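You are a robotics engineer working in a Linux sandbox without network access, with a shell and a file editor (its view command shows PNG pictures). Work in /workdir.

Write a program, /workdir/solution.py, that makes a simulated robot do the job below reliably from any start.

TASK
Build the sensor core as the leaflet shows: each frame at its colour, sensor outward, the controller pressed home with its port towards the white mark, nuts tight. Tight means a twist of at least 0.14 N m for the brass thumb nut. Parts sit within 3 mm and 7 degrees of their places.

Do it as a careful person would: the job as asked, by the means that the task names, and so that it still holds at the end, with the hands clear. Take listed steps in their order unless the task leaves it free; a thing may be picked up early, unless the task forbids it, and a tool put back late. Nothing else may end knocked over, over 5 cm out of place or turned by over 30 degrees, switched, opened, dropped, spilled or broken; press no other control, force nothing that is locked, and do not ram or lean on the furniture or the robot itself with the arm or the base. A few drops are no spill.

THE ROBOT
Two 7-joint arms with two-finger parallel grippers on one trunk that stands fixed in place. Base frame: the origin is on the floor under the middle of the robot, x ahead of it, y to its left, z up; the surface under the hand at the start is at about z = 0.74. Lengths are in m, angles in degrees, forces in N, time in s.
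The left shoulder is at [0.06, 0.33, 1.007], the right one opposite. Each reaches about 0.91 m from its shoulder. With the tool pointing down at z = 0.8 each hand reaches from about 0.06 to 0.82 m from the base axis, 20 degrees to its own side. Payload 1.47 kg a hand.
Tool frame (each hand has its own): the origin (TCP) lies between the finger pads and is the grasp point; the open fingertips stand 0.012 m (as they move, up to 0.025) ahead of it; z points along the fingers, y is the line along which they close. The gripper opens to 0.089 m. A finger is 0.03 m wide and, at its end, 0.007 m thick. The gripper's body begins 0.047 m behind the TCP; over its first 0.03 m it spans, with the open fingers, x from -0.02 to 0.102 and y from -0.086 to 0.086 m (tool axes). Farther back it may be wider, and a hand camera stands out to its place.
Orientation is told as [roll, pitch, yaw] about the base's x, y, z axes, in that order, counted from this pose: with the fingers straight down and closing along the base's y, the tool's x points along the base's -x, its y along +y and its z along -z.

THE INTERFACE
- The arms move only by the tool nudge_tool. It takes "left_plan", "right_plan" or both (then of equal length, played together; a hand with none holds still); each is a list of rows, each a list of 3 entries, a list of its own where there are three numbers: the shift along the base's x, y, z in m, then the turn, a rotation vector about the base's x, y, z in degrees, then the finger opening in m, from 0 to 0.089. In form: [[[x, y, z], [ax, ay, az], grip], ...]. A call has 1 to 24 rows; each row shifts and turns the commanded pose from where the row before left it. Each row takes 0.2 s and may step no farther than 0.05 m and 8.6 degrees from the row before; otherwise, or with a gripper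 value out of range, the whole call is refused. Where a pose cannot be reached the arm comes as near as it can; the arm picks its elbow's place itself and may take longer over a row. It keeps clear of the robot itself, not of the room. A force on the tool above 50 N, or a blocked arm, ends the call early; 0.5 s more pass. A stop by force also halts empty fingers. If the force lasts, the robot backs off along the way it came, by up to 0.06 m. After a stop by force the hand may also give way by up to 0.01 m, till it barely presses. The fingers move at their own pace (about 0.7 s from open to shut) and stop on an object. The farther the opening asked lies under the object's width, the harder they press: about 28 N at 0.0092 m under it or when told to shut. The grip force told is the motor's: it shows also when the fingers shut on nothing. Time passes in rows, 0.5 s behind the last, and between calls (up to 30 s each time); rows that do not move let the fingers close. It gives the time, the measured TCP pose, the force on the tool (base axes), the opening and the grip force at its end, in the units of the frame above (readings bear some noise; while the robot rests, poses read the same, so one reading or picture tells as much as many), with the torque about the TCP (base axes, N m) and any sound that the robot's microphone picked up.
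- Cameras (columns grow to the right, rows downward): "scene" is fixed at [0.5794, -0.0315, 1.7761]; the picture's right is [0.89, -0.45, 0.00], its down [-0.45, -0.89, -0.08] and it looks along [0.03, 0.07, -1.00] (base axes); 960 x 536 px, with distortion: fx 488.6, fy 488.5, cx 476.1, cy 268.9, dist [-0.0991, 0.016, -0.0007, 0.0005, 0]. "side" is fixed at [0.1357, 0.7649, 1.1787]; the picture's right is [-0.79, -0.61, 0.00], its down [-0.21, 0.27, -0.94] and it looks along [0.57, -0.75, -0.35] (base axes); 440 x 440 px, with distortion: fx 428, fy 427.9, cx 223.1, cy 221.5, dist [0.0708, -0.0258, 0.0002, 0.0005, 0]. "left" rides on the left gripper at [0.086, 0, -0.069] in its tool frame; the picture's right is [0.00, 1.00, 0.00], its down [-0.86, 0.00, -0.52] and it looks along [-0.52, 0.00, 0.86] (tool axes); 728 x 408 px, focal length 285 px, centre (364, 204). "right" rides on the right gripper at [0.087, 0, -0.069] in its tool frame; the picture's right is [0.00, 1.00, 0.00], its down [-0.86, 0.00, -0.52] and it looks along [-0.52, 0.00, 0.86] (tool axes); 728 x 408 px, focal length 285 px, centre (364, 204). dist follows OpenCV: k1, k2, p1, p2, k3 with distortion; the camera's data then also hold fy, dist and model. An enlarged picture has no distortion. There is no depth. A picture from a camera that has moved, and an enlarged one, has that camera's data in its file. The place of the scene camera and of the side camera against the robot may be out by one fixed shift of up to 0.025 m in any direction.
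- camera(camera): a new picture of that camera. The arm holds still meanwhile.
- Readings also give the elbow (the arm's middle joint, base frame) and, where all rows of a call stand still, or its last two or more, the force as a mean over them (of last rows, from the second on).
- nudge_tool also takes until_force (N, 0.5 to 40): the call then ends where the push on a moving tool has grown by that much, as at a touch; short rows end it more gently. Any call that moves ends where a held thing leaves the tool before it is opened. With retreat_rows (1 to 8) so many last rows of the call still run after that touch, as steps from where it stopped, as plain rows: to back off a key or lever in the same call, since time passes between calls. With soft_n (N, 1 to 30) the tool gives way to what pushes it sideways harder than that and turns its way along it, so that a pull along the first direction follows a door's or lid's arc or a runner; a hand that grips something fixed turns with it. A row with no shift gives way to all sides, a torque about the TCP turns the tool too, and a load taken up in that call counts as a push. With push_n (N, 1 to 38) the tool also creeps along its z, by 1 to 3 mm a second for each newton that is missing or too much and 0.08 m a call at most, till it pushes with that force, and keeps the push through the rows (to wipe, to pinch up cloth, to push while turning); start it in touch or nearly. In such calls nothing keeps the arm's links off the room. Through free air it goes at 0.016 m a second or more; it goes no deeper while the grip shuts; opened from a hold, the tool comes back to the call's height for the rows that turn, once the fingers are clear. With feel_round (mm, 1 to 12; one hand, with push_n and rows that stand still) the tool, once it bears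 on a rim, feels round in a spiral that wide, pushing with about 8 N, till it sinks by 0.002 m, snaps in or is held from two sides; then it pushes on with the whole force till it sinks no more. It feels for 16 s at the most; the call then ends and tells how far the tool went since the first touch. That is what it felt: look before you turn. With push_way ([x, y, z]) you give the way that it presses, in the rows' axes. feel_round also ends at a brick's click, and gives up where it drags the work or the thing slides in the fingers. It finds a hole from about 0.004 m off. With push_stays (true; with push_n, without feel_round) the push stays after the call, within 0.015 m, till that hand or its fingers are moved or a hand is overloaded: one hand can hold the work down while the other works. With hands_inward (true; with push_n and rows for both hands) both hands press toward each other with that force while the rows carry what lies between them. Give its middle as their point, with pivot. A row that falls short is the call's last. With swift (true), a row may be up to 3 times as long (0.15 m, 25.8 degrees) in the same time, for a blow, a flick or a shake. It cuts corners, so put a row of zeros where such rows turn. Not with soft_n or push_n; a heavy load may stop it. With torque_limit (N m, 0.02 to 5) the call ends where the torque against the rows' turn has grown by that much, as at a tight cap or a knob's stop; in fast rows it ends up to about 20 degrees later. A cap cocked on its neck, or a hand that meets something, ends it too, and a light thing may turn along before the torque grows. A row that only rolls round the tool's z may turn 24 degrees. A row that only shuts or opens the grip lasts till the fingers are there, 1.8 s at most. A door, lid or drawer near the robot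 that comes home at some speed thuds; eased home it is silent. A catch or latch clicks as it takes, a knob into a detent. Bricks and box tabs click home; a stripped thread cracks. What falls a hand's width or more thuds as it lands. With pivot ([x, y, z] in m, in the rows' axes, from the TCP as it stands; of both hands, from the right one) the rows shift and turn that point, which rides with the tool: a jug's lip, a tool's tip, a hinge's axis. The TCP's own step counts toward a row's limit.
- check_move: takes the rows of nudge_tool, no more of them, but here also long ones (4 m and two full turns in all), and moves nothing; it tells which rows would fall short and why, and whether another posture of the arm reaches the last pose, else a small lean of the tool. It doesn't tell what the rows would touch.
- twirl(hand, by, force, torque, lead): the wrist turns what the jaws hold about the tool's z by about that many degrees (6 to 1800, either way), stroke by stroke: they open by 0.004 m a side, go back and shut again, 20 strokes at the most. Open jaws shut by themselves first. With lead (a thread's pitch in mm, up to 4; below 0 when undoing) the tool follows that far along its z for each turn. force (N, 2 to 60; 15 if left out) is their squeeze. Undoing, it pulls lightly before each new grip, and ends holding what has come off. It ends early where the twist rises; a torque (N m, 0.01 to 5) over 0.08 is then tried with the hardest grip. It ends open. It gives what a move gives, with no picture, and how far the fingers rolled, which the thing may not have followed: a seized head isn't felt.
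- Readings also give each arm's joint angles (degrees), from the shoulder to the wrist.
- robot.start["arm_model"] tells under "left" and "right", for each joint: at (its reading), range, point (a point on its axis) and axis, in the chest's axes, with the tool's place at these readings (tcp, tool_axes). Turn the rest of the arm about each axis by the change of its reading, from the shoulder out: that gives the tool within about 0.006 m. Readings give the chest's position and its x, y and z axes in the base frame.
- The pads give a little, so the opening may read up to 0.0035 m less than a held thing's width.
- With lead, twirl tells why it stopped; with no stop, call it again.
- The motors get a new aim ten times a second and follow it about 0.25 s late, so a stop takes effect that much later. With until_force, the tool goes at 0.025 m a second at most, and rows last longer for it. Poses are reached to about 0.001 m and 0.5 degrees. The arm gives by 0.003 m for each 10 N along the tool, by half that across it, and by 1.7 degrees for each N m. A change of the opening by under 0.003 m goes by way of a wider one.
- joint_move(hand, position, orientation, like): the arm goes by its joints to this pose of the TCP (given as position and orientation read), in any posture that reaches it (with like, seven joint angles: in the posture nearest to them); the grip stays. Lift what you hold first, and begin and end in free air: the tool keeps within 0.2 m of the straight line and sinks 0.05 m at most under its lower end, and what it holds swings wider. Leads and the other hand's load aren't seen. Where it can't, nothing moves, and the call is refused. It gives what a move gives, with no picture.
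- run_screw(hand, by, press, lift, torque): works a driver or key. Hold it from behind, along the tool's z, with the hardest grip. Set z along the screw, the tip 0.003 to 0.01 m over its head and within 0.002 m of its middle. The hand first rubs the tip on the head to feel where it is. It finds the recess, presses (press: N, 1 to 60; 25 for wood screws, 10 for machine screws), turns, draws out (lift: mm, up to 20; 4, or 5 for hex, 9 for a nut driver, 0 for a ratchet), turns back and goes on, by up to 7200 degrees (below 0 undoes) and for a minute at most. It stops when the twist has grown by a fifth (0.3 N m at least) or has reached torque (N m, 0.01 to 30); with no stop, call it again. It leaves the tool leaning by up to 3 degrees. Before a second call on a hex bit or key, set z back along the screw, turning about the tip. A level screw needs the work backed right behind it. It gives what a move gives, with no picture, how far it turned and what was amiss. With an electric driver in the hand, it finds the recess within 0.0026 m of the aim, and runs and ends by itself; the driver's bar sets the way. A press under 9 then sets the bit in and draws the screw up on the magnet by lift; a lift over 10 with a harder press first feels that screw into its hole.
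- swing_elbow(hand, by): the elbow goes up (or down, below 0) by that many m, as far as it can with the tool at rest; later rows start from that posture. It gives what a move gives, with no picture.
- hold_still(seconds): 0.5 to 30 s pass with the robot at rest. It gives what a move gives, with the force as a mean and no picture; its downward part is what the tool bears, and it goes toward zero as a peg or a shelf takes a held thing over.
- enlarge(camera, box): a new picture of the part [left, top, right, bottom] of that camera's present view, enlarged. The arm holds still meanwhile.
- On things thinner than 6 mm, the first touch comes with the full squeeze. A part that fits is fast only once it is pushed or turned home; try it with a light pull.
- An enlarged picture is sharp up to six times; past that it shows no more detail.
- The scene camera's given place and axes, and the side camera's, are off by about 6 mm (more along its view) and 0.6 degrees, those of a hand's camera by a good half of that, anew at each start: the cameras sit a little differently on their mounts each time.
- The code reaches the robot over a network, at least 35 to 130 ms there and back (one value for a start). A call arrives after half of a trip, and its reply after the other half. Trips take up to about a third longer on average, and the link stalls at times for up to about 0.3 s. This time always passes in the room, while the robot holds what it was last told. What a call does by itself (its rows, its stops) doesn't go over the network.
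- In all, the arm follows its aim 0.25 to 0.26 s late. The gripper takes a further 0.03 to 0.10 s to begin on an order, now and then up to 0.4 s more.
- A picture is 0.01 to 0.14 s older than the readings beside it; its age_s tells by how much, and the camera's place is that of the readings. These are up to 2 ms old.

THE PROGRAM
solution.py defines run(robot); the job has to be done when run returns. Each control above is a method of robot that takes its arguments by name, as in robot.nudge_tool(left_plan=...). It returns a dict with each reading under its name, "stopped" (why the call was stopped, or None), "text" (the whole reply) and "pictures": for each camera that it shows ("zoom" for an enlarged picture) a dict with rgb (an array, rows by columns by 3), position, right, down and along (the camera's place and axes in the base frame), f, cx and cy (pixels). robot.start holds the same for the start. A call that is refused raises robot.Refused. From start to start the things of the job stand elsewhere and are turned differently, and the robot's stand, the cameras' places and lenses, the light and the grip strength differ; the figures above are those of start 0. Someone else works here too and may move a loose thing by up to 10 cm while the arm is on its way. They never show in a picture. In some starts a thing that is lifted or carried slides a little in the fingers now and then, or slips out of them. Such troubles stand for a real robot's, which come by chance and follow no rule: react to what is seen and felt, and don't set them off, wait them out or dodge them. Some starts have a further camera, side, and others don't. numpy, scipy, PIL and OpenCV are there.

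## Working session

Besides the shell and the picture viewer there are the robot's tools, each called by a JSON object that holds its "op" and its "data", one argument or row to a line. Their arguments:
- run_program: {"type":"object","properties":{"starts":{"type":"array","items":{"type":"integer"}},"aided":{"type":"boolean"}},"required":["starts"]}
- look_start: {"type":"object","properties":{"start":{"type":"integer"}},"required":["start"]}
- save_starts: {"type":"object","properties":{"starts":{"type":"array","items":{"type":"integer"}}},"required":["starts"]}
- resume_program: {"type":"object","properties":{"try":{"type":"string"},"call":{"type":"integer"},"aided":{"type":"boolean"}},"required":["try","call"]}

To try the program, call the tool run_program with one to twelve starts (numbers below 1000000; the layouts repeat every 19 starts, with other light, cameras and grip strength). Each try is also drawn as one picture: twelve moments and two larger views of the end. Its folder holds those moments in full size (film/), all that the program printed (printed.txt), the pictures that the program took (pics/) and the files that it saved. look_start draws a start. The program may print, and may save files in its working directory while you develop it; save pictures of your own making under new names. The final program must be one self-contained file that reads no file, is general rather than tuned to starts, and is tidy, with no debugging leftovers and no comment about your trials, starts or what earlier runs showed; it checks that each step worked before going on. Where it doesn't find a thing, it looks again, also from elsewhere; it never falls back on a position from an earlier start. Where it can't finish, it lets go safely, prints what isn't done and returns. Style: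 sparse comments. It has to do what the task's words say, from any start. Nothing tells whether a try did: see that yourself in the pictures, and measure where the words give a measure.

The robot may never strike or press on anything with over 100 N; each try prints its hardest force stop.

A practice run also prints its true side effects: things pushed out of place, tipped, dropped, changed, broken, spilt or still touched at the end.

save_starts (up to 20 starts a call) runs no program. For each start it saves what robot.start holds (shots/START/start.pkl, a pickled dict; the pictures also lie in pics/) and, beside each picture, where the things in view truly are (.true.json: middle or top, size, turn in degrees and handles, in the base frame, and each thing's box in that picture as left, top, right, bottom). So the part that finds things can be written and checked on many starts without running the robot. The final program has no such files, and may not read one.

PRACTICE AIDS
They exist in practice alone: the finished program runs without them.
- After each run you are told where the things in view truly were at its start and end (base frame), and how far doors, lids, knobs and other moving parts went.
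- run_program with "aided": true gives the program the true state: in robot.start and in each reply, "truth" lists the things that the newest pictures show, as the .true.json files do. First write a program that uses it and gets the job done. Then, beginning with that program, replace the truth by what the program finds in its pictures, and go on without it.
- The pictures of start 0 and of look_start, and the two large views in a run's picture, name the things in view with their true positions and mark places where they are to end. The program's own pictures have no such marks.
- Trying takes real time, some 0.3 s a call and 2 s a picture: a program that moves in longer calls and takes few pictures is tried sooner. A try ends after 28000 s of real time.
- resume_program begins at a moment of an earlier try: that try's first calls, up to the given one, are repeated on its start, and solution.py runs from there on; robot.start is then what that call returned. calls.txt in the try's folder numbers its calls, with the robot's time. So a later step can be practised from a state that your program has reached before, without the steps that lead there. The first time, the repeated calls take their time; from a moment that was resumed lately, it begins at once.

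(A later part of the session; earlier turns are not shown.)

```bash
cd /workdir && cat src/c_vision.py
```

```text
# ---------------------------------------------------------------- seeing

# hue, its spread, and the depths of colour at which it begins to count and counts in full
HUES = {"red": (28, 22, 0.2, 0.45), "orange": (49, 18, 0.12, 0.3), "yellow": (75, 18, 0.22, 0.45),
        "brass": (81, 23, 0.16, 0.33), "beige": (69, 40, 0.035, 0.075), "green": (160, 47, 0.12, 0.3),
        "blue": (-113, 45, 0.1, 0.3)}


def sample(image, u):
    u = np.ascontiguousarray(u - 0.5, np.float32)
    return cv2.remap(image, u.reshape(-1, u.shape[-2], 2), None, cv2.INTER_LINEAR,
                     borderMode=cv2.BORDER_REPLICATE).reshape(*u.shape[:-1], -1)


def tones(rgb):
    """Lightness and two colour opponents on a log scale, so that shade leaves the colours be."""
    r, g, b = np.moveaxis(np.log(rgb.astype(np.float32) + 16), -1, 0)
    return np.stack([(r + g + b) / 3, r - g, (r + g) / 2 - b], -1)


def ramp(x, low, high):
    return np.clip((x - low) / (high - low), 0, 1)


def likeness(colour, tone, grey):
    """From 0 to 1: how well the tones go by that name, where the table has that grey."""
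    light, a, b = np.moveaxis(tone - grey, -1, 0)
    depth = np.hypot(a, b)
    if colour == "dark":
        return ramp(-light, 0.5, 0.95) * ramp(-depth, -0.8, -0.55)
    if colour == "vivid":
        return ramp(depth, 0.14, 0.3)
    hue, width, low, high = HUES[colour]
    like = ramp(depth, low, high) * np.exp(-(wrap(np.degrees(np.arctan2(b, a)) - hue) / width) ** 4)
    if colour == "beige":
        return like * ramp(-depth, -0.4, -0.25)
    if colour == "brass":
        glare = ramp(tone[..., 0] + tone[..., 2] / 3, 5.5, 5.56) * ramp(light, 0.05, 0.15)
        return np.maximum(like, 0.85 * glare)
    return like


def slopes(image, blur):
    image = cv2.GaussianBlur(image, (0, 0), blur)
    return [cv2.Sobel(image, cv2.CV_32F, *order, scale=1 / 8) for order in ((1, 0), (0, 1))]


class View:
    """A picture with its camera's pose; hiders are the shapes known to stand in the way."""

    def __init__(self, picture, camera, hiders=()):
        self.rgb, self.f = picture["rgb"], picture["f"]
        self.centre = np.array([picture["cx"], picture["cy"]])
        self.size = np.array(self.rgb.shape[1::-1])
        self.camera, self.hiders, self.levels = camera, list(hiders), {}

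    @property
    def eye(self):
        return self.camera[:3, 3]

    @cached_property
    def tones(self):
        return tones(self.rgb)

    @cached_property
    def slopes(self):
        return slopes(self.tones, 0.9)

    def project(self, points):
        local = (points - self.eye) @ self.camera[:3, :3]
        return self.centre + self.f * local[..., :2] / np.maximum(local[..., 2:], 1e-3)

    def inside(self, u, border=4):
        return ((u > border) & (u < self.size - border)).all(-1)

    @cached_property
    def grey(self):
        line = np.linspace(0, 1, 40)
        u = self.project(np.array([[0.3 + 0.5 * a, b - 0.5, TABLE] for a in line for b in line]))
        if self.inside(u).sum() < 200:
            u = np.array(list(product(line, line))) * self.size
        tone = sample(self.tones, u[self.inside(u)][None])[0]
        return np.median(tone[tone[:, 0] >= np.percentile(tone[:, 0], 25)], 0)

    def colours(self, shape, T, hiders=()):
        """For each of the shape's colour marks in sight: whether it should show, and how well it does."""
        points = apply(T, np.array([p for _, p in shape.marks]))
        u = self.project(points)
        seen = self.inside(u) & shape.telling(apply(inv(T), self.eye))
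        for other, where in [*self.hiders, *hiders]:
            seen &= ~other.hides(apply(inv(where), points), apply(inv(where), self.eye), 0)
        tone = sample(self.tones, u[None] + np.array([[-0.7, -0.7], [0.7, 0.7]])[:, None]).mean(0)
        return [(" " not in name, likeness(name.split()[-1], t, self.grey))
                for (name, _), t, ok in zip(shape.marks, tone, seen) if ok]

    def outline(self, shape, T, hiders=(), most=700):
        """Visible edge points, their pixels and normals, and the pixels' motion per metre."""
        points, along = shape.seen(T, self.eye, [*self.hiders, *hiders], most)
        u = self.project(points)
        keep = self.inside(u)
        points, along, u = points[keep], along[keep], u[keep]
        motion = np.stack([self.project(points + e * 1e-5) - u for e in np.eye(3)], -1) * 1e5
        tangent = unit(np.einsum("nij,nj->ni", motion, along))
        return points, u, np.c_[-tangent[:, 1], tangent[:, 0]], motion

    def match(self, shape, T, reach, hiders=()):
        """For each edge point: its place, its normal, the offset to the picture's edge and a weight."""
        points, u, normal, motion = self.outline(shape, T, hiders)
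        if len(points) < 3:
            return np.zeros((0, 3)), np.zeros((0, 3)), np.zeros(0), np.zeros(0)
        pull = np.einsum("ni,nij->nj", normal, motion)
        scale = np.linalg.norm(pull, axis=1)
        span = max(reach * np.median(scale), 1.5)
        steps = np.arange(-np.ceil(span) - 1, np.ceil(span) + 1.1, 0.5)
        tangent = np.c_[normal[:, 1], -normal[:, 0]]
        spots = (u[:, None, None] + steps[:, None] * normal[:, None, None]
                 + np.array([-1.5, 0, 1.5])[:, None, None] * tangent[:, None, None])
        across = sum(sample(g, spots).mean(1) * normal[:, k, None, None] for k, g in enumerate(self.slopes))
        aside = sum(sample(g, spots[:, 1]) * tangent[:, k, None, None] for k, g in enumerate(self.slopes))
        strength = np.linalg.norm(across, axis=-1)
        left, here, right = strength[:, :-2], strength[:, 1:-1], strength[:, 2:]
        peak = (here >= left) & (here > right) & (here > 1.7 * np.linalg.norm(aside, axis=-1)[:, 1:-1])
        merit = peak * np.sqrt(here) * np.exp(-(steps[1:-1] / span) ** 2)
        pick = np.arange(len(u)), merit.argmax(1)
        bend = np.minimum(left[pick] - 2 * here[pick] + right[pick], -1e-9)
        offset = steps[1:-1][pick[1]] + 0.25 * np.clip((left[pick] - right[pick]) / bend, -1, 1)
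        weight = peak[pick] * here[pick] ** 2 / (here[pick] ** 2 + 0.025 ** 2)
        return points, pull / scale[:, None], offset / scale, weight

    def grain(self, shrink):
        """Edge directions as doubled angles, in a picture made smaller."""
        shrink = 1.25 ** max(0, round(np.log(shrink) / np.log(1.25)))
        if shrink not in self.levels:
            small = cv2.resize(self.tones, None, fx=1 / shrink, fy=1 / shrink, interpolation=cv2.INTER_AREA)
            gx, gy = slopes(small, 0.7)
            xx, xy, yy = (gx * gx).sum(-1), (gx * gy).sum(-1), (gy * gy).sum(-1)
            field = np.stack([xx - yy, 2 * xy], -1) / (xx + yy + 0.04 ** 2)[..., None]
            self.levels[shrink] = cv2.GaussianBlur(field, (0, 0), 0.6)
        return self.levels[shrink], shrink


def sweep(shape, poses, views, shifts, step, hiders=(), keep=4):
    """The best few of all the poses under all the shifts, with their scores."""
    scores = np.zeros((len(poses), len(shifts)))
    for k, T in enumerate(poses):
        count = 0
        for view in views:
            points, u, normal, motion = view.outline(shape, T, hiders, 220)
            if len(points) < 3:
                continue
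            field, shrink = view.grain(0.8 * step * view.f / norm(apply(T, shape.middle) - view.eye))
            spots = (u + (shifts @ motion.reshape(-1, 3).T).reshape(len(shifts), -1, 2)) / shrink
            doubled = np.c_[normal[:, 0] ** 2 - normal[:, 1] ** 2, 2 * normal[:, 0] * normal[:, 1]]
            scores[k] += sample(field, spots).reshape(len(shifts), -1) @ doubled.ravel()
            count += len(points)
        scores[k] /= count + 10
    found = []
    for index in np.argsort(-scores, axis=None)[:60 * keep]:
        k, j = divmod(index, len(shifts))
        T = shifted(poses[k], shifts[j])
        if all(np.abs(apply(T, shape.corners) - apply(other, shape.corners)).max() > 3 * step for _, other in found):
            found.append((scores[k, j], T))
            if len(found) == keep:
                break
    return found


def tint(shape, T, views, hiders=()):
    """Near 1 where the colours are as they should be, near 0 where they are not."""
    marks = np.array([m for view in views for m in view.colours(shape, T, hiders)], float).reshape(-1, 2)
    wanted, like = marks.T
    return (wanted @ like) / (wanted.sum() + 0.3) - ((1 - wanted) @ like) / ((1 - wanted).sum() + 1)


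def spots(shape, rest, headings, view, centre, span, keep, step=0.003):
    """The poses within span of the centre at which the picture's colours suit the shape best."""
    border = int((shape.radius + 0.03) / step)
    nx, ny = (np.asarray(span) / step * np.ones(2)).astype(int)
    x, y = np.meshgrid(*(c + np.arange(-n - border, n + border + 1) * step for c, n in zip(centre, (nx, ny))),
                       indexing="ij")
    blurred = cv2.GaussianBlur(view.tones, (0, 0), 0.3 * step * view.f / (view.eye[2] - TABLE))

    @lru_cache
    def plan_view(colour, level):
        u = view.project(np.stack([x, y, np.full_like(x, TABLE + level * step)], -1))
        return (likeness(colour, sample(blurred, u), view.grey) * view.inside(u)).astype(np.float32)

    marks = [(name, apply(rest, p)) for name, p in compress(shape.marks, shape.telling(rest[2, :3] * 10))]
    wanted = np.array([" " not in name for name, _ in marks])
    weights = np.where(wanted, 1 / wanted.sum(), -1 / max(1, (~wanted).sum()))
    scores = np.zeros((len(headings), 2 * nx + 1, 2 * ny + 1), np.float32)
    for score, angle in zip(scores, headings):
        R = rz(angle)
        for (name, point), weight in zip(marks, weights):
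            i, j, level = np.round(R @ point / step).astype(int) + (border, border, 0)
            score += weight * plan_view(name.split()[-1], level)[i:i + 2 * nx + 1, j:j + 2 * ny + 1]
    best, found = scores.max(0), []
    while len(found) < keep and best.max() > 0.15:
        i, j = np.unravel_index(best.argmax(), best.shape)
        place = x[i + border, j + border], y[i + border, j + border], TABLE
        found.append((best[i, j], pose(rz(headings[scores[:, i, j].argmax()]), place) @ rest))
        best[max(0, i - 5):i + 6, max(0, j - 5):j + 6] = 0
    return found


def stitched(pictures, camera):
    """One view out of several enlargements from the same place."""
    f = np.median([p["f"] for p in pictures])
    boxes = [(np.array([[0, 0], p["rgb"].shape[1::-1]]) - (p["cx"], p["cy"])) * f / p["f"] for p in pictures]
    low = np.min(boxes, (0, 1))
    size = tuple((np.max(boxes, (0, 1)) - low).astype(int))
    whole = np.zeros((*size[::-1], 3), np.uint8) + np.median(pictures[0]["rgb"], (0, 1)).astype(np.uint8)
    for p, box in sorted(zip(pictures, boxes), key=lambda pair: pair[0]["f"]):
        scale = f / p["f"]
        warp = np.c_[np.eye(2) * scale, box[0] - low + (scale - 1) / 2]
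        cv2.warpAffine(p["rgb"], warp, size, whole, borderMode=cv2.BORDER_TRANSPARENT)
    return View({"rgb": whole, "f": f, "cx": -low[0], "cy": -low[1]}, camera)


def grid(span, step, first=EX, second=EY):
    line = np.arange(-round(span / step), round(span / step) + 1) * step
    return np.array([a * first + b * second for a in line for b in line if np.hypot(a, b) <= span * 1.1])


def robust_solve(J, offset, weight, reach, stiffness, drift):
    """One weighted least-squares step, held back by a prior from which the estimate is `drift` away."""
    x = np.zeros(J.shape[1])
    for _ in range(5):
        w = weight / (1 + ((offset - J @ x) / max(0.35 * reach, 0.12 * MM)) ** 2) / (0.5 * MM) ** 2
        x = np.linalg.solve((J.T * w) @ J + np.diag(stiffness), (J.T * w) @ offset - stiffness * drift)
    return x


def twist_rows(points, normals, about, axes):
    return np.c_[normals @ axes, np.radians(np.cross(points - about, normals)) @ axes]


def twisted(T, x, about, axes):
    return shifted(turned(T, axes @ x[3:], about), axes @ x[:3])


def agreement(shape, T, views, hiders=()):
    """The share of the shape's visible edges that the pictures show where they should be."""
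    hits = count = 0
    for view in views:
        _, _, offset, weight = view.match(shape, T, 0.5 * MM, hiders)
        pixel = norm(apply(T, shape.middle) - view.eye) / view.f
        hits += (weight * np.exp(-(offset / max(0.4 * MM, 1.3 * pixel)) ** 2)).sum()
        count += len(weight)
    return hits / (count + 5)


def fit(shape, T, views, play, axes=np.eye(3), about=None, hiders=(), reaches=(1.6, 1.0, 0.6, 0.4)):
    """Pulls a pose onto the pictures' edges; play is its spread in mm and degrees along the axes."""
    about = apply(T, shape.middle) if about is None else about
    stiffness = 1 / (np.array(play, float) * [MM, MM, MM, 1, 1, 1]) ** 2
    x, now = np.zeros(6), T
    for reach in np.array(reaches) * MM:
        points, normals, offset, weight = map(np.concatenate, zip(*(v.match(shape, now, reach, hiders) for v in views)))
        J = twist_rows(points, normals, about + axes @ x[:3], axes)
        x = x + robust_solve(J, offset, weight, reach, stiffness, x)
        now = twisted(T, x, about, axes)
    return agreement(shape, now, views, hiders), now


def sighting(shape, T, view):
    """Matches for a level thing that one picture shows up to 25 mm from where it was expected."""
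    middle = apply(T, shape.middle)
    poses = [turned(T, EZ * angle, middle) for angle in (-3, 0, 3)]
    found = sweep(shape, poses, [view], grid(0.025, 0.002), 0.002, keep=3)
    _, there = max((fit(shape, P, [view], (5, 5, 5, 1, 1, 5)) for _, P in found), key=FIRST)
    points = np.repeat(apply(T, shape.corners), 2, 0)
    normals = unit(np.cross(points - view.eye, np.tile(view.camera[:3, :2].T, (len(shape.corners), 1))))
    offset = ((apply(there @ inv(T), points) - points) * normals).sum(1)
    return points, normals, offset, np.ones(len(offset))


def calibrate(shape, T, views):
    """Finds the hand camera's offset on its mount from several views of one level thing."""
    stiffness = 1 / np.array([0.02, 0.02, 2e-5, 0.003, 0.003, 10, 0.005, 0.005, 0.005, 0.6, 0.6, 0.6]) ** 2
    given, about = [v.camera for v in views], apply(T, shape.middle)
    x, now = np.zeros(12), T
    for reach in np.array([6, 2.5, 1.5, 1.0, 0.6, 0.4, 0.4]) * MM:
        rows = []
        for view in views:
            points, normals, offset, weight = sighting(shape, T, view) if now is T else view.match(shape, now, reach)
            rows.append(np.c_[twist_rows(points, normals, about, np.eye(3)),
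                              -twist_rows(points, normals, view.eye, view.camera[:3, :3]), offset, weight])
        rows = np.vstack(rows)
        x = x + robust_solve(rows[:, :12], rows[:, 12], rows[:, 13], reach, stiffness, x)
        now, mount = twisted(T, x[:6], about, np.eye(3)), pose(rot(x[9:]), x[6:9])
        for view, camera in zip(views, given):
            view.camera = camera @ mount
    return mount, now
```

```bash
cd /workdir && cat src/d_arm.py src/e_kinds.py
```

```text
# ---------------------------------------------------------------- the arms

LENS = np.array([0.0866, 0, -0.0693])
LENS_AXES = np.array([[0, -0.8563, -0.5165], [1, 0, 0], [0, -0.5165, 0.8563]])
OPEN = 0.089


def tool(p, yaw, lean=(0, 0, 0)):
    return pose(rot(lean) @ rz(yaw) @ DOWN, p)


def split(T):
    """A tool pose's lean from straight down, as a rotation vector, and its yaw."""
    lean = unit(np.cross(-EZ, T[:3, 2])) * between(-EZ, T[:3, 2])
    return lean, heading(rot(-lean) @ T[:3, 1]) - 90


def lean_of(T):
    return between(T[:3, 2], -EZ)


def footprint(T):
    """Where the tool and its camera stand over the table."""
    return apply(T, [-0.1 * EZ, LENS])[:, :2]


def way_out(T):
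    """The steepest way up that runs between the fingers."""
    return unit(EZ - T[:3, 1] * T[2, 1])


def backed(T, distance):
    return shifted(T, way_out(T) * distance)


def stance(point, azimuth, distance, slant=20.0, off_axis=20.0, aside=0.0):
    """The tool pose whose camera sees the point from that azimuth, at that slant from the vertical."""
    R = rz(azimuth + 180) @ rot(EY * (off_axis - slant)) @ DOWN
    return pose(R, point - R @ (LENS + distance * rot(-EY * off_axis) @ rot(EX * aside) @ EZ))


def zoom_box(pixels, size):
    """A box of the picture's proportions round the pixels."""
    low, high = np.clip(pixels.min(0), 0, size), np.clip(pixels.max(0), 0, size)
    half = size * np.clip(((high - low + 8) / size).max(), 1 / 6, 1) / 2
    middle = np.clip((low + high) / 2, half, size - half)
    return [int(round(v)) for v in (*(middle - half), *(middle + half))]


def camera_pose(picture):
    u, _, vt = np.linalg.svd(np.array([picture["right"], picture["down"], picture["along"]]).T)
    return pose(u @ vt, picture["position"])


HOMES = {1: tool((0.27, 0.46, 1.02), 70), -1: tool((0.31, -0.33, 1.02), -38)}


class Linkage:
    """An arm's joints, from their axes and the tool's pose at one set of angles."""

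    def __init__(self, model, chest, T):
        self.zero, self.T = np.array(model["at"]), T
        self.points, self.axes = apply(chest, model["point"]), model["axis"] @ chest[:3, :3].T

    def forward(self, angles):
        """The tool's pose, and a point and the direction of each joint's axis."""
        T, points, axes = np.eye(4), [], []
        for point, axis, angle in zip(self.points, self.axes, angles - self.zero):
            points.append(apply(T, point))
            axes.append(T[:3, :3] @ axis)
            T = T @ turned(np.eye(4), unit(axis) * angle, point)
        return T @ self.T, np.array(points), np.array(axes)

    def solve(self, goal, angles):
        """Angles near the given ones that reach the goal with the first joint kept; or None."""
        angles = np.array(angles, float)
        for _ in range(25):
            T, points, axes = self.forward(angles)
            error = np.r_[goal[:3, 3] - T[:3, 3], 0.2 * np.radians(rotvec(goal[:3, :3] @ T[:3, :3].T))]
            if norm(error) < 2e-4:
                return angles
            J = np.c_[np.cross(axes, T[:3, 3] - points), 0.2 * axes][1:]
            step = np.degrees(np.linalg.solve(J @ J.T + 2e-5 * np.eye(6), J @ error))
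            angles[1:] += step * min(1, 20 / np.abs(step).max())
        return None


class Arm:
    def __init__(self, robot, readings, name):
        self.robot, self.readings, self.name = robot, readings, name
        self.side = 1 if name == "left" else -1
        self.shoulder = np.array([0.06, 0.33 * self.side, 1.007])
        self.grip, self.aim, self.mount = min(self.gap, OPEN), self.T, np.eye(4)
        self.lens = robot.start["pictures"][name]
        self.load = self.held = self.pinch = None
        self.heard = ""
        chest = pose(np.array(readings["chest axes"]).T, readings["chest position"])
        self.linkage, self.wall = Linkage(readings["arm_model"][name], chest, self.T), -0.48
        self.home, self.avoid = HOMES[self.side], footprint(HOMES[-self.side])

    def read(self, what):
        return np.array(self.readings[f"{self.name}_{what}"], float)

    @property
    def T(self):
        R = Rotation.from_euler("xyz", self.read("orientation"), degrees=True).as_matrix()
        return pose(R @ DOWN, self.read("position"))

    @property
    def gap(self):
        return float(self.read("finger_gap"))

    @property
    def force(self):
        return self.read("ft_force")

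    @property
    def parked(self):
        return norm(self.T[:3, 3] - self.home[:3, 3]) < 0.02

    @property
    def holds(self):
        return self.gap > max(0.0006, self.pinch.width * MM - 0.005)

    def call(self, control, **arguments):
        reply = getattr(self.robot, control)(**arguments)
        self.readings.update(reply)
        self.heard += str(reply.get("heard", ""))
        return reply

    def wrist(self, T):
        """How far the wrist is wound, from 0 to 360; at both ends the camera faces the shoulder."""
        return (self.side * (split(T)[1] - heading(T[:3, 3] - self.shoulder)) + 10) % 360 - 10

    def stretch(self, T):
        d = T[:3, 3] - 0.247 * T[:3, 2] - self.shoulder
        axial = d @ T[:3, 2]
        return np.hypot(axial, norm(d - axial * T[:3, 2]) - 0.076)

    def posture(self, T):
        """Joint angles for a pose, with the elbow as upright as the wall lets it be."""
        azimuth = -self.side * heading(T[:3, 3] - 0.247 * T[:3, 2] - self.shoulder)
        angles = self.linkage.solve(T, [azimuth, 0, 0, 110, 0, 70, self.wrist(T) - 180])
        for _ in range(14):
            if angles is None or self.elbow_room(angles) > 0.025:
                break
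            inward = self.linkage.solve(T, angles + np.eye(7)[0] * 4 * np.sign(angles[1]))
            if inward is None or abs(inward[6]) > 172 or self.elbow_room(inward) < self.elbow_room(angles) + 0.0005:
                break
            angles = inward
        return None if angles is None or abs(angles[6]) > 174 else angles

    def elbow_room(self, angles):
        return self.linkage.forward(angles)[1][3, 1] - 0.135 - self.wall

    def swing(self, T, angles):
        """Goes to a pose by the joints."""
        orientation = Rotation.from_matrix(T[:3, :3] @ DOWN).as_euler("xyz", degrees=True)
        try:
            reply = self.call("joint_move", hand=self.name, position=T[:3, 3].tolist(),
                              orientation=orientation.tolist(), like=angles.tolist())
        except self.robot.Refused as why:
            note("refused", why)  #dbg
            return self.move(T)
        if np.abs(self.read("joint angles") - angles).max() > 8: note("posture", angles, self.read("joint angles"))  #dbg
        self.aim = self.T if reply["stopped"] else T
        return reply["stopped"]

    def line(self, start, goal, step):
        """Poses from start to goal, turning the way round that the wrist can go."""
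        (lean0, yaw0), (lean1, yaw1) = split(start), split(goal)
        swing = wrap(heading(goal[:3, 3] - self.shoulder) - heading(start[:3, 3] - self.shoulder))
        turn = self.side * (self.wrist(goal) - self.wrist(start)) + swing
        shift = goal[:3, 3] - start[:3, 3]
        count = int(max(norm(shift) / step, (norm(lean1 - lean0) + abs(turn)) / 7.5)) + 1
        return [tool(start[:3, 3] + shift * s, yaw0 + turn * s, lean0 + (lean1 - lean0) * s)
                for s in np.arange(1, count + 1) / count]

    def rows(self, start, poses):
        return [[(b[:3, 3] - a[:3, 3]).tolist(), rotvec(b[:3, :3] @ a[:3, :3].T).tolist(), self.grip]
                for a, b in zip([start, *poses], poses)]

    def play(self, rows, **options):
        for k in range(0, len(rows), 24):
            reply = self.call("nudge_tool", **{f"{self.name}_plan": rows[k:k + 24]}, **options)
            if reply["stopped"]:
                note("stop", self.name, reply["stopped"], self.force)  #dbg
                self.aim = self.T
                break
            for shift, turn, _ in rows[k:k + 24]:
                self.aim = pose(rot(turn) @ self.aim[:3, :3], self.aim[:3, 3] + shift)
        return reply["stopped"]

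    def move(self, *goals, step=0.04, **options):
        poses = [self.aim]
        for goal in goals:
            poses += self.line(poses[-1], goal, step)
        return self.play(self.rows(poses[0], poses[1:]), **options)

    def miss(self, goal, point):
        """The shift of a point in the tool frame, and the turn, that are left to reach the goal."""
        return apply(goal, point) - apply(self.T, point), rotvec(goal[:3, :3] @ self.T[:3, :3].T)

    def steer(self, shift, turn, point, count=1, **options):
        """Shifts that point and turns about it; turns finer than the arm can make are left out."""
        turn = np.clip(np.where(np.abs(turn) > 0.3, 0.8 * turn, 0), -5, 5)
        lever = self.T[:3, :3] @ point
        shift = shift + lever - rot(turn) @ lever
        count = max(count, int(norm(shift) / 0.02) + 1)
        return self.play([[(shift / count).tolist(), (turn / count).tolist(), self.grip]] * count, **options)

    def settle(self, goal, point=np.zeros(3), within=0.7 * MM):
        for _ in range(6):
            shift, turn = self.miss(goal, point)
            if np.abs(shift).max() < within and np.abs(turn).max() < 0.45:
                return
            self.steer(0.8 * shift, turn, point)

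    def fingers(self, opening):
        self.grip = float(np.clip(opening, 0, OPEN))
        self.play(self.rows(self.aim, [self.aim]))

    @property
    def hand(self):
        return hand_shape(round(self.gap / MM)), self.T

    def reaches(self, T):
        return (self.stretch(T) < 0.638 and abs(self.wrist(T) - 180) < (165 if self.side > 0 else 152)
                and norm((T[:3, 3] - 0.247 * T[:3, 2] - self.shoulder)[:2]) > 0.2
                and apply(T, hand_shape(89).corners)[:, 1].min() - 0.02 > self.wall
                and (np.linalg.norm(footprint(T)[:, None] - self.avoid, axis=-1) > [[0.21, 0.18], [0.18, 0.15]]).all())

    def works(self, T, height):
        return self.reaches(T) and self.reaches(lifted(T, height))

    def suits(self, T):
        """A tool that leans far needs a closer check of the joints."""
        if lean_of(T) < 20:
            return True
        angles = self.posture(T)
        return angles is not None and abs(angles[6]) < 168 and self.elbow_room(angles) > 0.015

    def view(self, points=None, *hiders):
        """A picture from the hand's camera, enlarged round the points if there are any."""
        self.call("hold_still", seconds=0.5)
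        if points is None:
            picture = self.robot.camera(camera=self.name)["pictures"][self.name]
        else:
            whole = View(self.lens, self.T @ pose(LENS_AXES, LENS) @ self.mount)
            box = zoom_box(whole.project(points), whole.size)
            picture = self.robot.enlarge(camera=self.name, box=box)["pictures"]["zoom"]
        axes = camera_pose(picture)[:3, :3]
        camera = pose(axes, self.T[:3, 3] + axes @ LENS_AXES.T @ LENS)
        fingers = Shape()
        fingers.solids = self.hand[0].solids[:6]
        return View(picture, camera @ self.mount, [(fingers, self.T), *hiders])

# ---------------------------------------------------------------- the kinds of things

@dataclass(frozen=True)
class Pinch:
    """A place to grip, in mm: the fingers close along `across` with their tips `depth` past the centre.

    With no depth, the place is so thin that only the corners of slanting fingers get a hold on it.
    """
    centre: tuple
    across: tuple
    width: float
    depth: float
    cost: float = 0
    slope: float = 0.15

    @property
    def opening(self):
        return (self.width + (14 if self.depth else 9)) * MM

    def held(self, y, z, share=1.0, aside=0.0):
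        """The thing's pose in the tool frame, from the tool's y and z in the thing's frame."""
        x = np.cross(y, z)
        lead = z * self.depth * share + x * aside if self.depth else -0.8 * z - 15 * x * np.sign(x[2] * z[2])
        return inv(pose(np.c_[x, y, z], (self.centre + lead) * MM - z * fingertip(self.width * MM)))


@dataclass(eq=False)
class Kind:
    """A rest is a pose in which the thing can lie on the table.

    It is the same after `period` degrees about its z, and after the half turn `swap` if it has one.
    """
    name: str
    shape: Shape
    period: float
    rests: list
    pinches: tuple = ()
    swap: tuple = None

    def spun(self, T, turn):
        return turned(T, T[:3, :3] @ turn, apply(T, self.shape.middle * (0, 0, self.period != 360)))

    @property
    def stable(self):
        return [rest for rest in self.rests if np.abs(rest[2, :3]).max() > 0.98]

    def tipping(self, rest):
        """From how far off a rest the thing still drops back into it, with a good margin."""
        corners = apply(rest, self.shape.corners)
        return 0.55 * np.degrees(np.arctan2(np.ptp(corners[:, :2], axis=0).min(), np.ptp(corners[:, 2])))

    def tipped(self, T, rest):
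        """By how many degrees a pose is off a rest."""
        if self.period == 1:
            return abs(between(T[2, :3], EZ) - between(rest[2, :3], EZ))
        return between(T[2, :3], rest[2, :3])

    def headings(self, rest, step):
        period = self.period if abs(rest[2, 2]) > 0.99 else 360
        return np.linspace(0, period, int(period / step) + 1, endpoint=False)


@dataclass(eq=False)
class Thing:
    kind: Kind
    T: np.ndarray
    score: float = 0.0
    measured: bool = False
    seated: bool = False
    edges: float = 0.0

    @property
    def body(self):
        return self.kind.shape, self.T

    @property
    def middle(self):
        return apply(self.T, self.kind.shape.middle)

    @property
    def corners(self):
        return apply(self.T, self.kind.shape.corners)


def resting(shape, turn=(0, 0, 0), height=0.0):
    R = rot(turn)
    middle = R @ shape.middle
    return pose(R, (-middle[0], -middle[1], height * MM - (shape.corners @ R[2]).min()))


def kind(name, shape, period, rests, *pinches, swap=None):
    return Kind(name, shape, period, [resting(shape, *rest) for rest in rests], pinches, swap)


def all_round(height, width, depth, step, cost=0):
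    return [Pinch((0, 0, height), tuple(towards(a)), width, depth, cost) for a in range(0, 180, step)]


X, Y, Z = (1, 0, 0), (0, 1, 0), (0, 0, 1)
UPRIGHT, RAISED, TOPPLED, FLIPPED = ((0, 0, 0), 0), ((0, 0, 0), 8), ((90, 0, 0), 0), ((180, 0, 0), 0)
ON_SIDE, ON_END = [TOPPLED, ((-90, 0, 0), 0)], [((0, 90, 0), 0), ((0, -90, 0), 0)]
FALLEN = [((tilt, 0, 0), height) for tilt in range(0, 76, 15) for height in (0, 22)]
BASE = kind("base", base_shape(), 360, [UPRIGHT], Pinch((-38.5, 0, 33), X, 6.8, 9), Pinch((38.5, 0, 33), X, 6.8, 9))
BATTERY = kind("battery", battery_shape(), 360, [UPRIGHT, FLIPPED, *ON_SIDE, *ON_END],
               Pinch((0, 0, 10.5), Y, 27.4, 5), Pinch((0, 0, 10.5), X, 62.4, 5, 20))
MOTOR = kind("motor", motor_shape(), 180, [UPRIGHT, FLIPPED, ON_SIDE[0], ON_END[0]], *all_round(13, 34.8, 6, 90))
DECK = kind("deck", deck_shape(), 360, [((0, 0, 0), 10), UPRIGHT, FLIPPED],
            Pinch((0, 0, 7), Y, 29, 3.5), Pinch((0, 0, 0.8), Y, 44, 3, 8),
            Pinch((0, 12.75, 7), X, 40, 2.5, 15), Pinch((0, -12.75, 7), X, 40, 2.5, 15))
CONTROLLER = kind("controller", controller_shape(), 360, [UPRIGHT, FLIPPED, ((80, 0, 0), 0), ((-80, 0, 0), 0)],
                  Pinch((0, 0, 8.8), Y, 29.1, 4), Pinch((0.2, 0, 9.5), X, 52.2, 4.5, 20))
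POSTS = kind("post", post_shape(), 90, [RAISED, UPRIGHT, TOPPLED], *all_round(70, 17.8, 10, 90),
             *all_round(56, 17.8, 10, 90, 30), *all_round(42, 17.8, 10, 90, 60), swap=(180, 0, 0))
TOP_BAR = Pinch((0, 37.3, 0), Z, 2, 10, slope=0.72)
BARS = [Pinch((37.35, 0, 0), X, 8.3, 0), Pinch((-37.35, 0, 0), X, 8.3, 0), Pinch((0, -37.35, 0), Y, 8.3, 0)]
FRAMES = {colour: kind(f"{colour} frame", frame_shape(colour), 360, [((90, 0, 0), 4.3), *FALLEN, FLIPPED],
                       TOP_BAR, *BARS, swap=(0, 0, 180)) for colour in SIDES}
TOP = kind("top frame", top_shape(), 90, [UPRIGHT], *all_round(19, 22, 9, 45))
NUT = kind("nut", nut_shape(), 1, [UPRIGHT, RAISED, FLIPPED, ((180, 0, 0), 8), ((48, 0, 0), 0), ((132, 0, 0), 0), TOPPLED],
           *all_round(8, 22, 4, 15))
COLLAR = collar_shape()
STAND = kind("stand", stand_shape(), 360, [UPRIGHT])
RACK = kind("rack", rack_shape(), 180, [UPRIGHT])

LEVEL, FREE, LOOSE = (5, 5, 0.01, 0.002, 0.002, 5), (4, 4, 4, 5, 5, 5), (8, 8, 8, 15, 15, 15)
WIDE = 5, 4, 2.5, 1.6, 1, 0.6


def judged(kind, T, views, hiders=(), play=LEVEL, reaches=(1.6, 1.0, 0.6)):
    """The thing as fitted from that pose, scored by its edges and its colours."""
    edges, T = fit(kind.shape, T, views, play, hiders=hiders, reaches=reaches)
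    return Thing(kind, T, np.sqrt(edges * max(0.0, tint(kind.shape, T, views, hiders))), edges=edges)


def merit(thing):
    return thing.score * thing.edges


def levelled(thing):
    """The pose without the small tilt that a fit leaves on a thing that rests."""
    for rest in thing.kind.stable:
        up = thing.T[:3, :3] @ rest[2, :3]
        if between(up, EZ) < np.degrees(0.0009 / thing.kind.shape.radius):
            return turned(thing.T, np.degrees(np.cross(up, EZ)), thing.middle)
    return thing.T


def refined(kind, T, views, span, turns, hiders=(), play=LEVEL, step=0.0015):
    """The best fit near a pose, within a span and over the given turns about the vertical."""
    middle = apply(T, kind.shape.middle)
    poses = [turned(T, EZ * angle, middle) for angle in turns]
    found = sweep(kind.shape, poses, views, grid(span, step), step, hiders, keep=min(3, len(poses)))
    return max((judged(kind, T, views, hiders, play) for _, T in found), key=lambda thing: thing.score)


def search(kind, view, centre, span, rests=None, keep=3, hiders=()):
    """Things of a kind in a picture, the likeliest first."""
    fine, found = np.degrees(0.0025 / kind.shape.radius), []
    seeds = [(score, T, rest) for rest in (kind.rests[:1] if rests is None else rests)
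             for score, T in spots(kind.shape, rest, kind.headings(rest, max(6, 1.5 * fine)), view, centre, span, keep)]
    seeds.sort(key=lambda seed: -seed[0])
    for score, T, rest in seeds[:keep + 8]:
        if score > 0.4 * seeds[0][0]:
            turns = kind.headings(rest, fine)
            if kind.shape.radius > 0.085 or kind.swap and len(turns) > 100:
                turns = np.arange(-6, 7) * fine
            found.append(refined(kind, T, [view], 0.009, turns, hiders))
    return sorted(found, key=lambda thing: -thing.score)


def hunted(thing, views, hiders):
    """A poor fit made better, if that can be done by turns and shifts about all axes from coarse to fine."""
    shape, poses = thing.kind.shape, [thing.T]
    turns, shifts = (np.array(list(product(range(-n, n + 1), repeat=3))) for n in (1, 3))
    for step in np.array([3, 3, 3, 2, 2, 1.2]) * shape.radius / 50:
        poses = [turned(T, turn * np.degrees(2.5 * step / shape.radius), apply(T, shape.middle))
                 for T in poses for turn in turns]
        poses = [T for _, T in sweep(shape, poses, views, shifts * step, step, hiders, 3)]
    return max([thing, *(judged(thing.kind, T, views, hiders, LOOSE, WIDE[2:]) for T in poses)],
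               key=lambda option: option.edges * (option.score + 0.2))


def resolved(guess, views, hiders):
    """The thing as several pictures show it, from a guess out of the first; also how well that bears out."""
    kind, ray = guess.kind, unit(guess.middle - views[0].eye)
    level = refined(kind, guess.T, views, 0.006, [0], hiders)
    free = judged(kind, level.T, views, hiders, FREE)
    if free.edges < 0.5:
        poses = [shifted(guess.T, ray * depth) for depth in np.arange(-0.05, 0.03, 0.004)]
        for _, T in sweep(kind.shape, poses, views, grid(0.004, 0.002), 0.002, hiders, 2):
            free = max(free, judged(kind, T, views, hiders, LOOSE, WIDE), key=merit)
    return merit(level) + merit(free), free


def oriented(thing, views, hiders):
    """The thing the way round that the pictures show, where it looks much the same another way round."""
    kind = thing.kind
    if kind is NUT and abs(thing.T[2, 2]) > 0.5:
        over = turned(thing.T, thing.T[:3, 0] * 180, apply(thing.T, EZ * 7.75 * MM))
        flipped, upright = sorted((thing, judged(kind, over, views, hiders, FREE)), key=lambda nut: nut.T[2, 2])
        return flipped if agreement(COLLAR, flipped.T, views, hiders) > 0.3 else upright
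    if kind.period < 360:
        return thing
    if kind not in FRAMES.values():
        return max(thing, refined(kind, kind.spun(thing.T, EZ * 180), views, 0.003, [0], hiders, FREE), key=merit)
    turns = (0, 90) if abs(thing.T[2, 2]) > 0.3 else (0,)
    poses = [faced(kind, kind.spun(thing.T, EZ * turn), views, hiders, 0) for turn in turns]
    return max((judged(kind, T, views, hiders, FREE) for T in poses), key=lambda option: option.edges)


def faced(kind, T, views, hiders, doubt):
    """A frame's pose with the sensor on the side where the pictures show it, if they leave no doubt."""
    views = [view for view in views if abs(unit(view.eye - T[:3, 3]) @ T[:3, 2]) > 0.22]
    other = kind.spun(T, EY * 180)
    return other if tint(kind.shape, other, views, hiders) > tint(kind.shape, T, views, hiders) + doubt else T


@dataclass(frozen=True, eq=False)
class Step:
    """A part's seat in the core, how far above it the fit begins (mm), and the tool's greatest lean there."""
    kind: Kind
    seat: np.ndarray
    entry: float
    lean: float

    def seats(self):
        return [self.seat @ at(yaw=a) for a in range(0, 360, max(15, int(self.kind.period)))]


RODS = quarters([ROD, ROD])
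FOOT = np.array([(x, y, 0.006) for x, y in product(np.linspace(-0.07, 0.07, 15), repeat=2)])
STEPS = [
    Step(BATTERY, at(0, -19, FLOOR), 4.1, 20),
    Step(MOTOR, at(0, 19.5, FLOOR - 0.3), 4.4, 20),
    Step(DECK, at(0, 0, SUPPORT), 5.7, 16),
    Step(CONTROLLER, at(0, 0, SUPPORT + 3.9), 6.2, 8),
    *(Step(POSTS, at(x, y, FLOOR), ROD_TIP - FLOOR, 25) for x, y in RODS),
    *(Step(FRAMES[colour], at(yaw=SIDES[colour] + 90) @ at(0, -ROD, FLOOR + 42.2) @ pose(rot(EX * 90)), 71.8, 50)
      for colour in ("blue", "green", "red", "yellow")),
    Step(TOP, at(0, 0, FLOOR + POST), ROD_TIP - FLOOR - POST, 20),
    *(Step(NUT, at(x, y, FLOOR + POST + 3), ROD_TIP - FLOOR - POST - 3, 1) for x, y in RODS),
]
```

```bash
cd /workdir && cat src/f_bench.py
```

```text
# ---------------------------------------------------------------- finding things

AREA = (0.58, 0.02), (0.33, 0.55)
WANTED = {BASE: 1, RACK: 1, STAND: 1, TOP: 1, DECK: 1, BATTERY: 1, MOTOR: 1, CONTROLLER: 1, NUT: 4}


def ball(middle, radius):
    return middle + np.vstack([np.eye(3), -np.eye(3)]) * radius


def around(points, margin):
    return np.vstack([points + shift for shift in ball(0, margin)])


class Bench:
    """What lies where, and how the arms get about among it."""

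    def __init__(self, robot):
        readings = dict(robot.start)
        self.robot, self.arms = robot, [Arm(robot, readings, name) for name in ("left", "right")]
        self.things, self.phantoms, self.core, self.scene_shift = [], [], None, np.zeros(3)

    def other(self, arm):
        return self.arms[arm is self.arms[0]]

    def nearest(self, point):
        return min(self.arms, key=lambda arm: norm(arm.shoulder - point))

    def loose(self, kind):
        return [thing for thing in self.things if thing.kind is kind and not thing.seated]

    def near(self, point, reach, *but):
        return [thing.body for thing in self.things
                if thing not in but and norm(thing.middle - point) < reach + thing.kind.shape.radius]

    def clearance(self, points, *but):
        """How near the points come to any thing, up to 30 mm."""
        least = 0.03
        for thing in self.things:
            close = points[np.linalg.norm(points - thing.middle, axis=1) < thing.kind.shape.radius + least]
            if thing not in but and len(close):
                least = min(least, thing.kind.shape.gap(apply(inv(thing.T), close)))
        return least

    def ceiling(self, *but):
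        """The height at which one passes over everything that is not in a hand."""
        but = (*but, *(arm.load for arm in self.arms))
        return max([TABLE + ROD_TIP * MM, *(t.corners[:, 2].max() for t in self.things if t not in but)]) + 0.022

    def above_all(self, arm, T):
        """The pose raised till the hand and its load pass over everything."""
        points = apply(T, arm.hand[0].corners)
        if arm.load:
            points = np.vstack([points, apply(T @ arm.held, arm.load.kind.shape.corners)])
        return lifted(T, max(0, self.ceiling() - points[:, 2].min()))

    def rise(self, arm):
        top = self.above_all(arm, arm.aim)
        if top[2, 3] - arm.aim[2, 3] > 0.003:
            arm.move(top, step=0.02 if arm.load else 0.035)
            self.check_hold(arm)

    def cross(self, arm, goal, splits=3):
        """Goes by the joints, in halves where the hand would sag or the elbow would near the wall."""
        now, angles = arm.read("joint angles"), arm.posture(goal)
        if angles is None:
            return arm.move(goal)
        path = np.linspace(now, angles, 11)
        sags = [self.above_all(arm, T)[2, 3] - T[2, 3] for T in (arm.linkage.forward(a)[0] for a in path)]
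        rooms = [arm.elbow_room(a) for a in path]
        if splits and (max(sags) > sags[0] + 0.007 or min(rooms) < min(rooms[0], rooms[-1], 0.003) - 0.001):
            line = [arm.aim, *arm.line(arm.aim, goal, 0.005)]
            half = self.above_all(arm, line[len(line) // 2])
            return self.cross(arm, half, splits - 1) or self.cross(arm, goal, splits - 1)
        return arm.swing(goal, angles)

    def travel(self, arm, goal):
        """Up, across and carefully down."""
        self.rise(arm)
        over = self.above_all(arm, goal)
        stopped = self.cross(arm, over)
        if not stopped and over[2, 3] - goal[2, 3] > 0.003:
            stopped = arm.move(goal, step=0.01, until_force=8)
        shift, turn = arm.miss(goal, np.zeros(3))
        if stopped or norm(shift) > 0.012 or norm(turn) > 3:
            note("short", shift * 1e3, turn, arm.read("joint angles"), arm.wrist(goal), arm.stretch(goal), stopped)  #dbg
            arm.aim = arm.T
            self.check_hold(arm)
            raise Trouble(f"the {arm.name} hand did not get there")

    def check_hold(self, arm):
        """Keeps track of the held thing; one that has gone is looked for under the last stretch of its way."""
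        thing = arm.load
        if thing and arm.holds:
            thing.T = arm.T @ arm.held
        elif thing:
            thing.T = shifted(thing.T, (arm.T @ arm.held - thing.T)[:3, 3] / 2)
            thing.measured, thing.score, arm.load = False, 1.0, None
            if not self.on_core(thing):
                thing.T = lifted(thing.T, TABLE - thing.corners[:, 2].min())
            raise Trouble(f"the {thing.kind.name} slipped out of the fingers")

    def on_core(self, thing):
        return self.core is not None and np.abs(apply(inv(self.core.T), thing.middle)[:2]).max() < 0.06

    def off_core(self, thing):
        """Whether a thing seen on the table has room there beside the base."""
        inner = thing.middle + 0.6 * (apply(thing.T, thing.kind.shape.skin) - thing.middle)
        return self.core is None or not self.on_core(thing) and BASE.shape.gap(apply(inv(self.core.T), inner)) > -0.002

    def park(self, arm):
        if not arm.parked:
            self.travel(arm, arm.home)

    def stances(self, arm, point, wrists, distance, slant, **style):
        """The poses, with these windings of the wrist, from which the arm can look at the point."""
        for more, wrist in product((0, 12, 24), wrists):
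            T = stance(point, heading(arm.shoulder - point) + arm.side * wrist, distance, slant + more, **style)
            if arm.reaches(T) and arm.reaches(self.above_all(arm, T)):
                yield self.above_all(arm, T)

    def look(self, arm, point, wrists, distance, slant, zoom=None, **style):
        T = next(self.stances(arm, point, wrists, distance, slant, **style), None)
        if T is None:
            T = next(self.stances(arm, point, range(35, 320, 15), distance + 0.08, slant + 6), None)
        if T is None:
            raise Trouble(f"the {arm.name} hand cannot look there")
        self.park(self.other(arm))
        self.travel(arm, T)
        return arm.view(zoom)

    def overview(self):
        for arm in self.arms:
            self.park(arm)
        picture = self.robot.start["pictures"]["scene"]
        whole = View(picture, shifted(camera_pose(picture), self.scene_shift))
        tiles = []
        for (x0, x1), (y0, y1) in product(((0.24, 0.62), (0.53, 0.91)), ((-0.56, -0.12), (-0.2, 0.24), (0.16, 0.6))):
            box = zoom_box(whole.project(np.c_[rect(x0, x1, y0, y1), [TABLE] * 4]), whole.size)
            tiles.append(self.robot.enlarge(camera="scene", box=box)["pictures"]["zoom"])
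        keep("overview", tiles=tiles)  #dbg
        return stitched(tiles, whole.camera)

    def lookouts(self):
        """Views of the whole table: from above, and then from either hand."""
        yield self.overview(), *AREA
        for wrists, x, y in product(((50, 70), (300, 280)), (0.44, 0.68), (-0.12, -0.34, 0.12, 0.36)):
            point = np.array([x, y, TABLE])
            yield self.look(self.nearest(point), point, wrists, 0.36, 22, ball(point, 0.17)), point[:2], 0.17

    def is_new(self, thing, *but):
        """Whether a sighting is neither a thing that is known already nor a part of one."""
        for other in self.things + self.phantoms:
            if other in but:
                continue
            if other.kind is thing.kind and norm(other.middle - thing.middle) < 0.016:
                return False
            shape = other.kind.shape
            inside = np.abs(apply(inv(other.T), thing.middle) - shape.middle) < shape.corners.max(0) - shape.middle
            if other in self.things and not other.measured and other.kind is not STAND and inside[:2].all():
                return False
        return True

    def notice(self, kind, view, centre, span, rests=None):
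        missing = WANTED.get(kind, 4 if kind is POSTS else 1) - sum(thing.kind is kind for thing in self.things)
        keep = 2 * missing + (8 if kind.shape.radius < 0.085 else 2)
        for thing in search(kind, view, centre, span, rests, keep) if missing else ():
            if missing and thing.score > 0.4 and self.is_new(thing) and self.off_core(thing):
                note("noticed", thing)  #dbg
                self.things.append(thing)
                missing -= 1

    def review(self, view, point, *but):
        """Corrects the places of the things near a point that were only seen from afar."""
        for thing in self.things:
            if not thing.measured and thing not in but and norm(thing.middle - point) < 0.13 + thing.kind.shape.radius:
                better = refined(thing.kind, thing.T, [view], 0.015, (-2, 0, 2), self.near(thing.middle, 0.06, thing))
                if better.score > 0.5:
                    thing.T, thing.measured = better.T, True

    def aspects(self, arm, thing):
        """Windings of the wrist for two looks at a thing, and their slant; a frame is never seen edge-on."""
        if thing.kind not in FRAMES.values() or abs(thing.T[2, 2]) > 0.7:
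            return (55, 40, 75), (140, 120, 300, 312), 24
        first = 30 + (arm.side * (heading(thing.T[:3, 2]) + 45 - heading(arm.shoulder - thing.middle)) - 30) % 90
        return (first, first + 12, first - 12), (first + 90, first + 75, (first + 270) % 360, first + 180), 44

    def guesses(self, thing, view):
        """Where a picture shows that the thing may be: where it was, under that, or somewhere near."""
        kind, point = thing.kind, thing.middle
        hiders = self.near(point, 0.2, thing)
        turns = [a + b for a in (0, 180)[:1 + (kind.period == 360)] for b in (-4, 0, 4)]
        falls = np.arange(0, thing.corners[:, 2].min() - TABLE, 0.02) if self.on_core(thing) else []
        known = [refined(kind, lifted(thing.T, -fall), [view], 0.02, turns, hiders) for fall in (0, *falls[1:])]
        found = search(kind, view, point, 0.02, kind.rests, 1, hiders) if kind is NUT else []
        if max(guess.score for guess in known + found) < (0.55 if thing.score < 1 else 0.75):
            found += search(kind, view, point, 0.13, kind.rests, 3, hiders)
        guesses = known + [guess for guess in found if self.off_core(guess)]
        return sorted((g for g in guesses if g.score > 0.25 and self.is_new(g, thing)), key=lambda g: -g.score)

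    def examine(self, arm, thing, wide, guesses):
        """The best of some guesses at one spot, by a second look from another side."""
        middle, (_, wrists, slant) = guesses[0].middle, self.aspects(arm, guesses[0])
        close = self.look(arm, middle, wrists, 0.26, slant, around(guesses[0].corners, 0.02))
        views, hiders = [wide, close], self.near(middle, 0.1, thing)
        _, best = max((resolved(guess, views, hiders) for guess in guesses[:8]), key=FIRST)
        best = oriented(hunted(best, views, hiders) if best.edges < 0.5 else best, views, hiders)
        note("located", best, round(best.edges, 2), "from", guesses[:3], "was", thing)  #dbg
        snap("close", views, [best])  #dbg
        return best

    def locate(self, thing):
        """Measures a thing from two sides, also if it has moved or fallen; tells whether it is there."""
        arm = self.nearest(thing.middle)
        wrists, _, slant = self.aspects(arm, thing)
        wide = self.look(arm, thing.middle, wrists, 0.3, slant, ball(thing.middle, thing.kind.shape.radius + 0.11))
        self.review(wide, thing.middle, thing)
        guesses, found = self.guesses(thing, wide), []
        snap("wide", [wide], guesses[:1], [thing])  #dbg
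        while guesses and len(found) < 3 and all(option.edges < 0.6 for option in found):
            here = [guess for guess in guesses if norm(guess.middle - guesses[0].middle) < 0.03]
            guesses = [guess for guess in guesses if guess not in here]
            found.append(self.examine(arm, thing, wide, here))
        best = max(found, key=merit, default=None)
        if best is None or best.score < (0.3 if best.edges > 0.65 else 0.45) or max(thing.score, best.edges) < 0.58:
            return False
        thing.T, thing.score, thing.measured = levelled(best), max(best.score, 0.6), True
        return True

    def find(self, kind):
        """A loose thing of that kind, measured from close by; one that is on the core comes first."""
        lookouts = self.lookouts()
        while True:
            for thing in sorted(self.loose(kind), key=lambda t: (not self.on_core(t), -t.score)):
                if self.locate(thing):
                    return thing
                self.things.remove(thing)
                self.phantoms.append(thing)
            lookout = next(lookouts, None)
            if lookout is None:
                doubts, self.phantoms = self.phantoms, []
                raise (Trouble if doubts else Lost)(f"the {kind.name} is nowhere to be seen")
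            self.notice(kind, *lookout, kind.rests)

    def move_core(self, T):
        back = inv(self.core.T)
        for thing in self.things:
            if thing.seated and thing is not self.core:
                thing.T = T @ back @ thing.T
        self.core.T = pose(rz(heading(T[:3, 0])), (*T[:2, 3], TABLE))

    def assembly(self):
        """The core as it stands, as one kind of thing; the frames have too much play to go by."""
        shape, back = Shape(), inv(self.core.T)
        shape.marks = BASE.shape.marks
        for thing in self.things:
            if thing.seated:
                edges = len(shape.rows)
                shape.include(thing.kind.shape, back @ thing.T)
                if thing.kind not in (BASE, POSTS, TOP):
                    del shape.rows[edges:]
        return Kind("base", shape, 360, [np.eye(4)])

    def find_core(self, arm):
        """Looks for the core where it stood, and all over the table if it is gone."""
        kind, middle = self.assembly(), self.core.middle - EZ * 0.025
        wide = self.look(arm, middle, (55, 40), 0.36, 22, ball(middle, 0.2))
        guesses = [refined(kind, self.core.T, [wide], 0.035, (-3, 0, 3), step=0.002)]
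        lookouts = chain([(wide, middle[:2], 0.14)], self.lookouts())
        while max(guess.score for guess in guesses) < 0.5:
            lookout = next(lookouts, None)
            if lookout is None:
                raise Lost("the base is nowhere to be seen")
            guesses += search(kind, *lookout)
        self.move_core(max(guesses, key=lambda guess: guess.score).T)
        self.core.measured = True
        note("core found", self.core, [g.score for g in guesses])  #dbg

    def calibrate(self, arm):
        """Finds how the hand's camera really sits, and where the base really is."""
        self.find_core(arm)
        middle, views = self.core.middle - EZ * 0.025, []
        for wrist, distance, slant, off_axis, aside in ((45, 0.27, 14, 24, 22), (95, 0.36, 38, 22, -18),
                                                        (160, 0.27, 12, 12, 0), (230, 0.3, 20, 26, 20),
                                                        (280, 0.28, 30, 12, -22), (310, 0.38, 36, 24, 0)):
            wrists = [wrist + (a if wrist > 180 else -a) for a in (0, 20, 40, 60, 80)] + [50, 305]
            views.append(self.look(arm, middle, wrists, distance, slant, around(self.core.corners, 0.008),
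                                   off_axis=off_axis, aside=aside))
        change, T = calibrate(BASE.shape, self.core.T, views)
        scores = [agreement(BASE.shape, T, [view]) for view in views]
        note("calibrated", arm.name, change, T, np.round(scores, 2))  #dbg
        snap("calib", views, [Thing(BASE, T)])  #dbg
        if min(scores) < 0.45:
            raise Trouble(f"the {arm.name} camera does not agree with itself")
        arm.mount = arm.mount @ change
        self.move_core(T)

    def survey(self):
        """Finds the base and all that is in plain sight."""
        for view, centre, span in self.lookouts():
            for kind in WANTED:
                self.notice(kind, view, centre, span)
            if all(self.loose(kind) for kind in (BASE, STAND, RACK)):
                break
        else:
            raise Lost("the base, the posts or the frames are nowhere to be seen")
        (self.core,), (stand,), (rack,) = (self.loose(kind) for kind in (BASE, STAND, RACK))
        self.core.seated = self.core.measured = True
        self.things += [Thing(POSTS, stand.T @ at(24, y, 8), 0.6) for y in (72, 24, -24, -72)]
        slots = [rack.T @ at(0, y, 45.8) @ pose(rot(EX * 90)) for y in SLOTS]
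        self.things += [Thing(kind, T, 0.6) for kind, T in zip(FRAMES.values(), slots)]
        snap("survey", [view], self.things)  #dbg

    def align_scene(self, seen):
        """Corrects what the fixed camera showed by the base's true place, and learns how far the table goes."""
        shift = (self.core.T - seen)[:3, 3] * (1, 1, 0)
        if norm(shift) < 0.035:
            self.scene_shift = shift
            for thing in self.things:
                if thing is not self.core:
                    thing.T = shifted(thing.T, shift)
        right = self.arms[1]
        right.wall = min(right.wall, *(thing.middle[1] - 0.15 for thing in self.things if thing.score >= 0.6))

    def sort_frames(self):
        """Tells which frame stands in which slot of the rack."""
        frames = [thing for thing in self.things if thing.kind in FRAMES.values()]
        (rack,) = self.loose(RACK)
        middle = np.mean([frame.middle for frame in frames], 0)
        views = [self.look(self.nearest(middle), middle, wrists, 0.34, 36, ball(middle, 0.12))
                 for wrists in ((45, 60), (110, 90, 300))]
        found = refined(RACK, rack.T, views, 0.02, (-2, 0, 2), [frame.body for frame in frames])
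        if found.score < 0.4:
            found = max([found, *search(RACK, views[0], middle[:2], 0.13)], key=lambda thing: thing.score)
        note("rack", found)  #dbg
        back = inv(rack.T)
        for thing in (rack, *frames):
            thing.T, thing.measured = found.T @ back @ thing.T, True
        tints = []
        for frame in frames:
            hiders = self.near(middle, 0.1, frame)
            poses = [frame.T, turned(frame.T, EZ * 180, frame.middle)]
            (_, T), = sweep(frame.kind.shape, poses, views, grid(0.006, 0.001), 0.001, hiders, 1)
            frame.T = fit(frame.kind.shape, T, views, FREE, hiders=hiders)[1]
            tints.append({kind: tint(kind.shape, frame.T, views, hiders) for kind in FRAMES.values()})
        order = max(permutations(FRAMES.values()), key=lambda kinds: sum(t[k] for t, k in zip(tints, kinds)))
        for frame, kind in zip(frames, order):
            frame.kind = kind
        note("frames", frames, [np.round(list(t.values()), 2) for t in tints])  #dbg
        snap("frames", views, [*frames, rack])  #dbg
```

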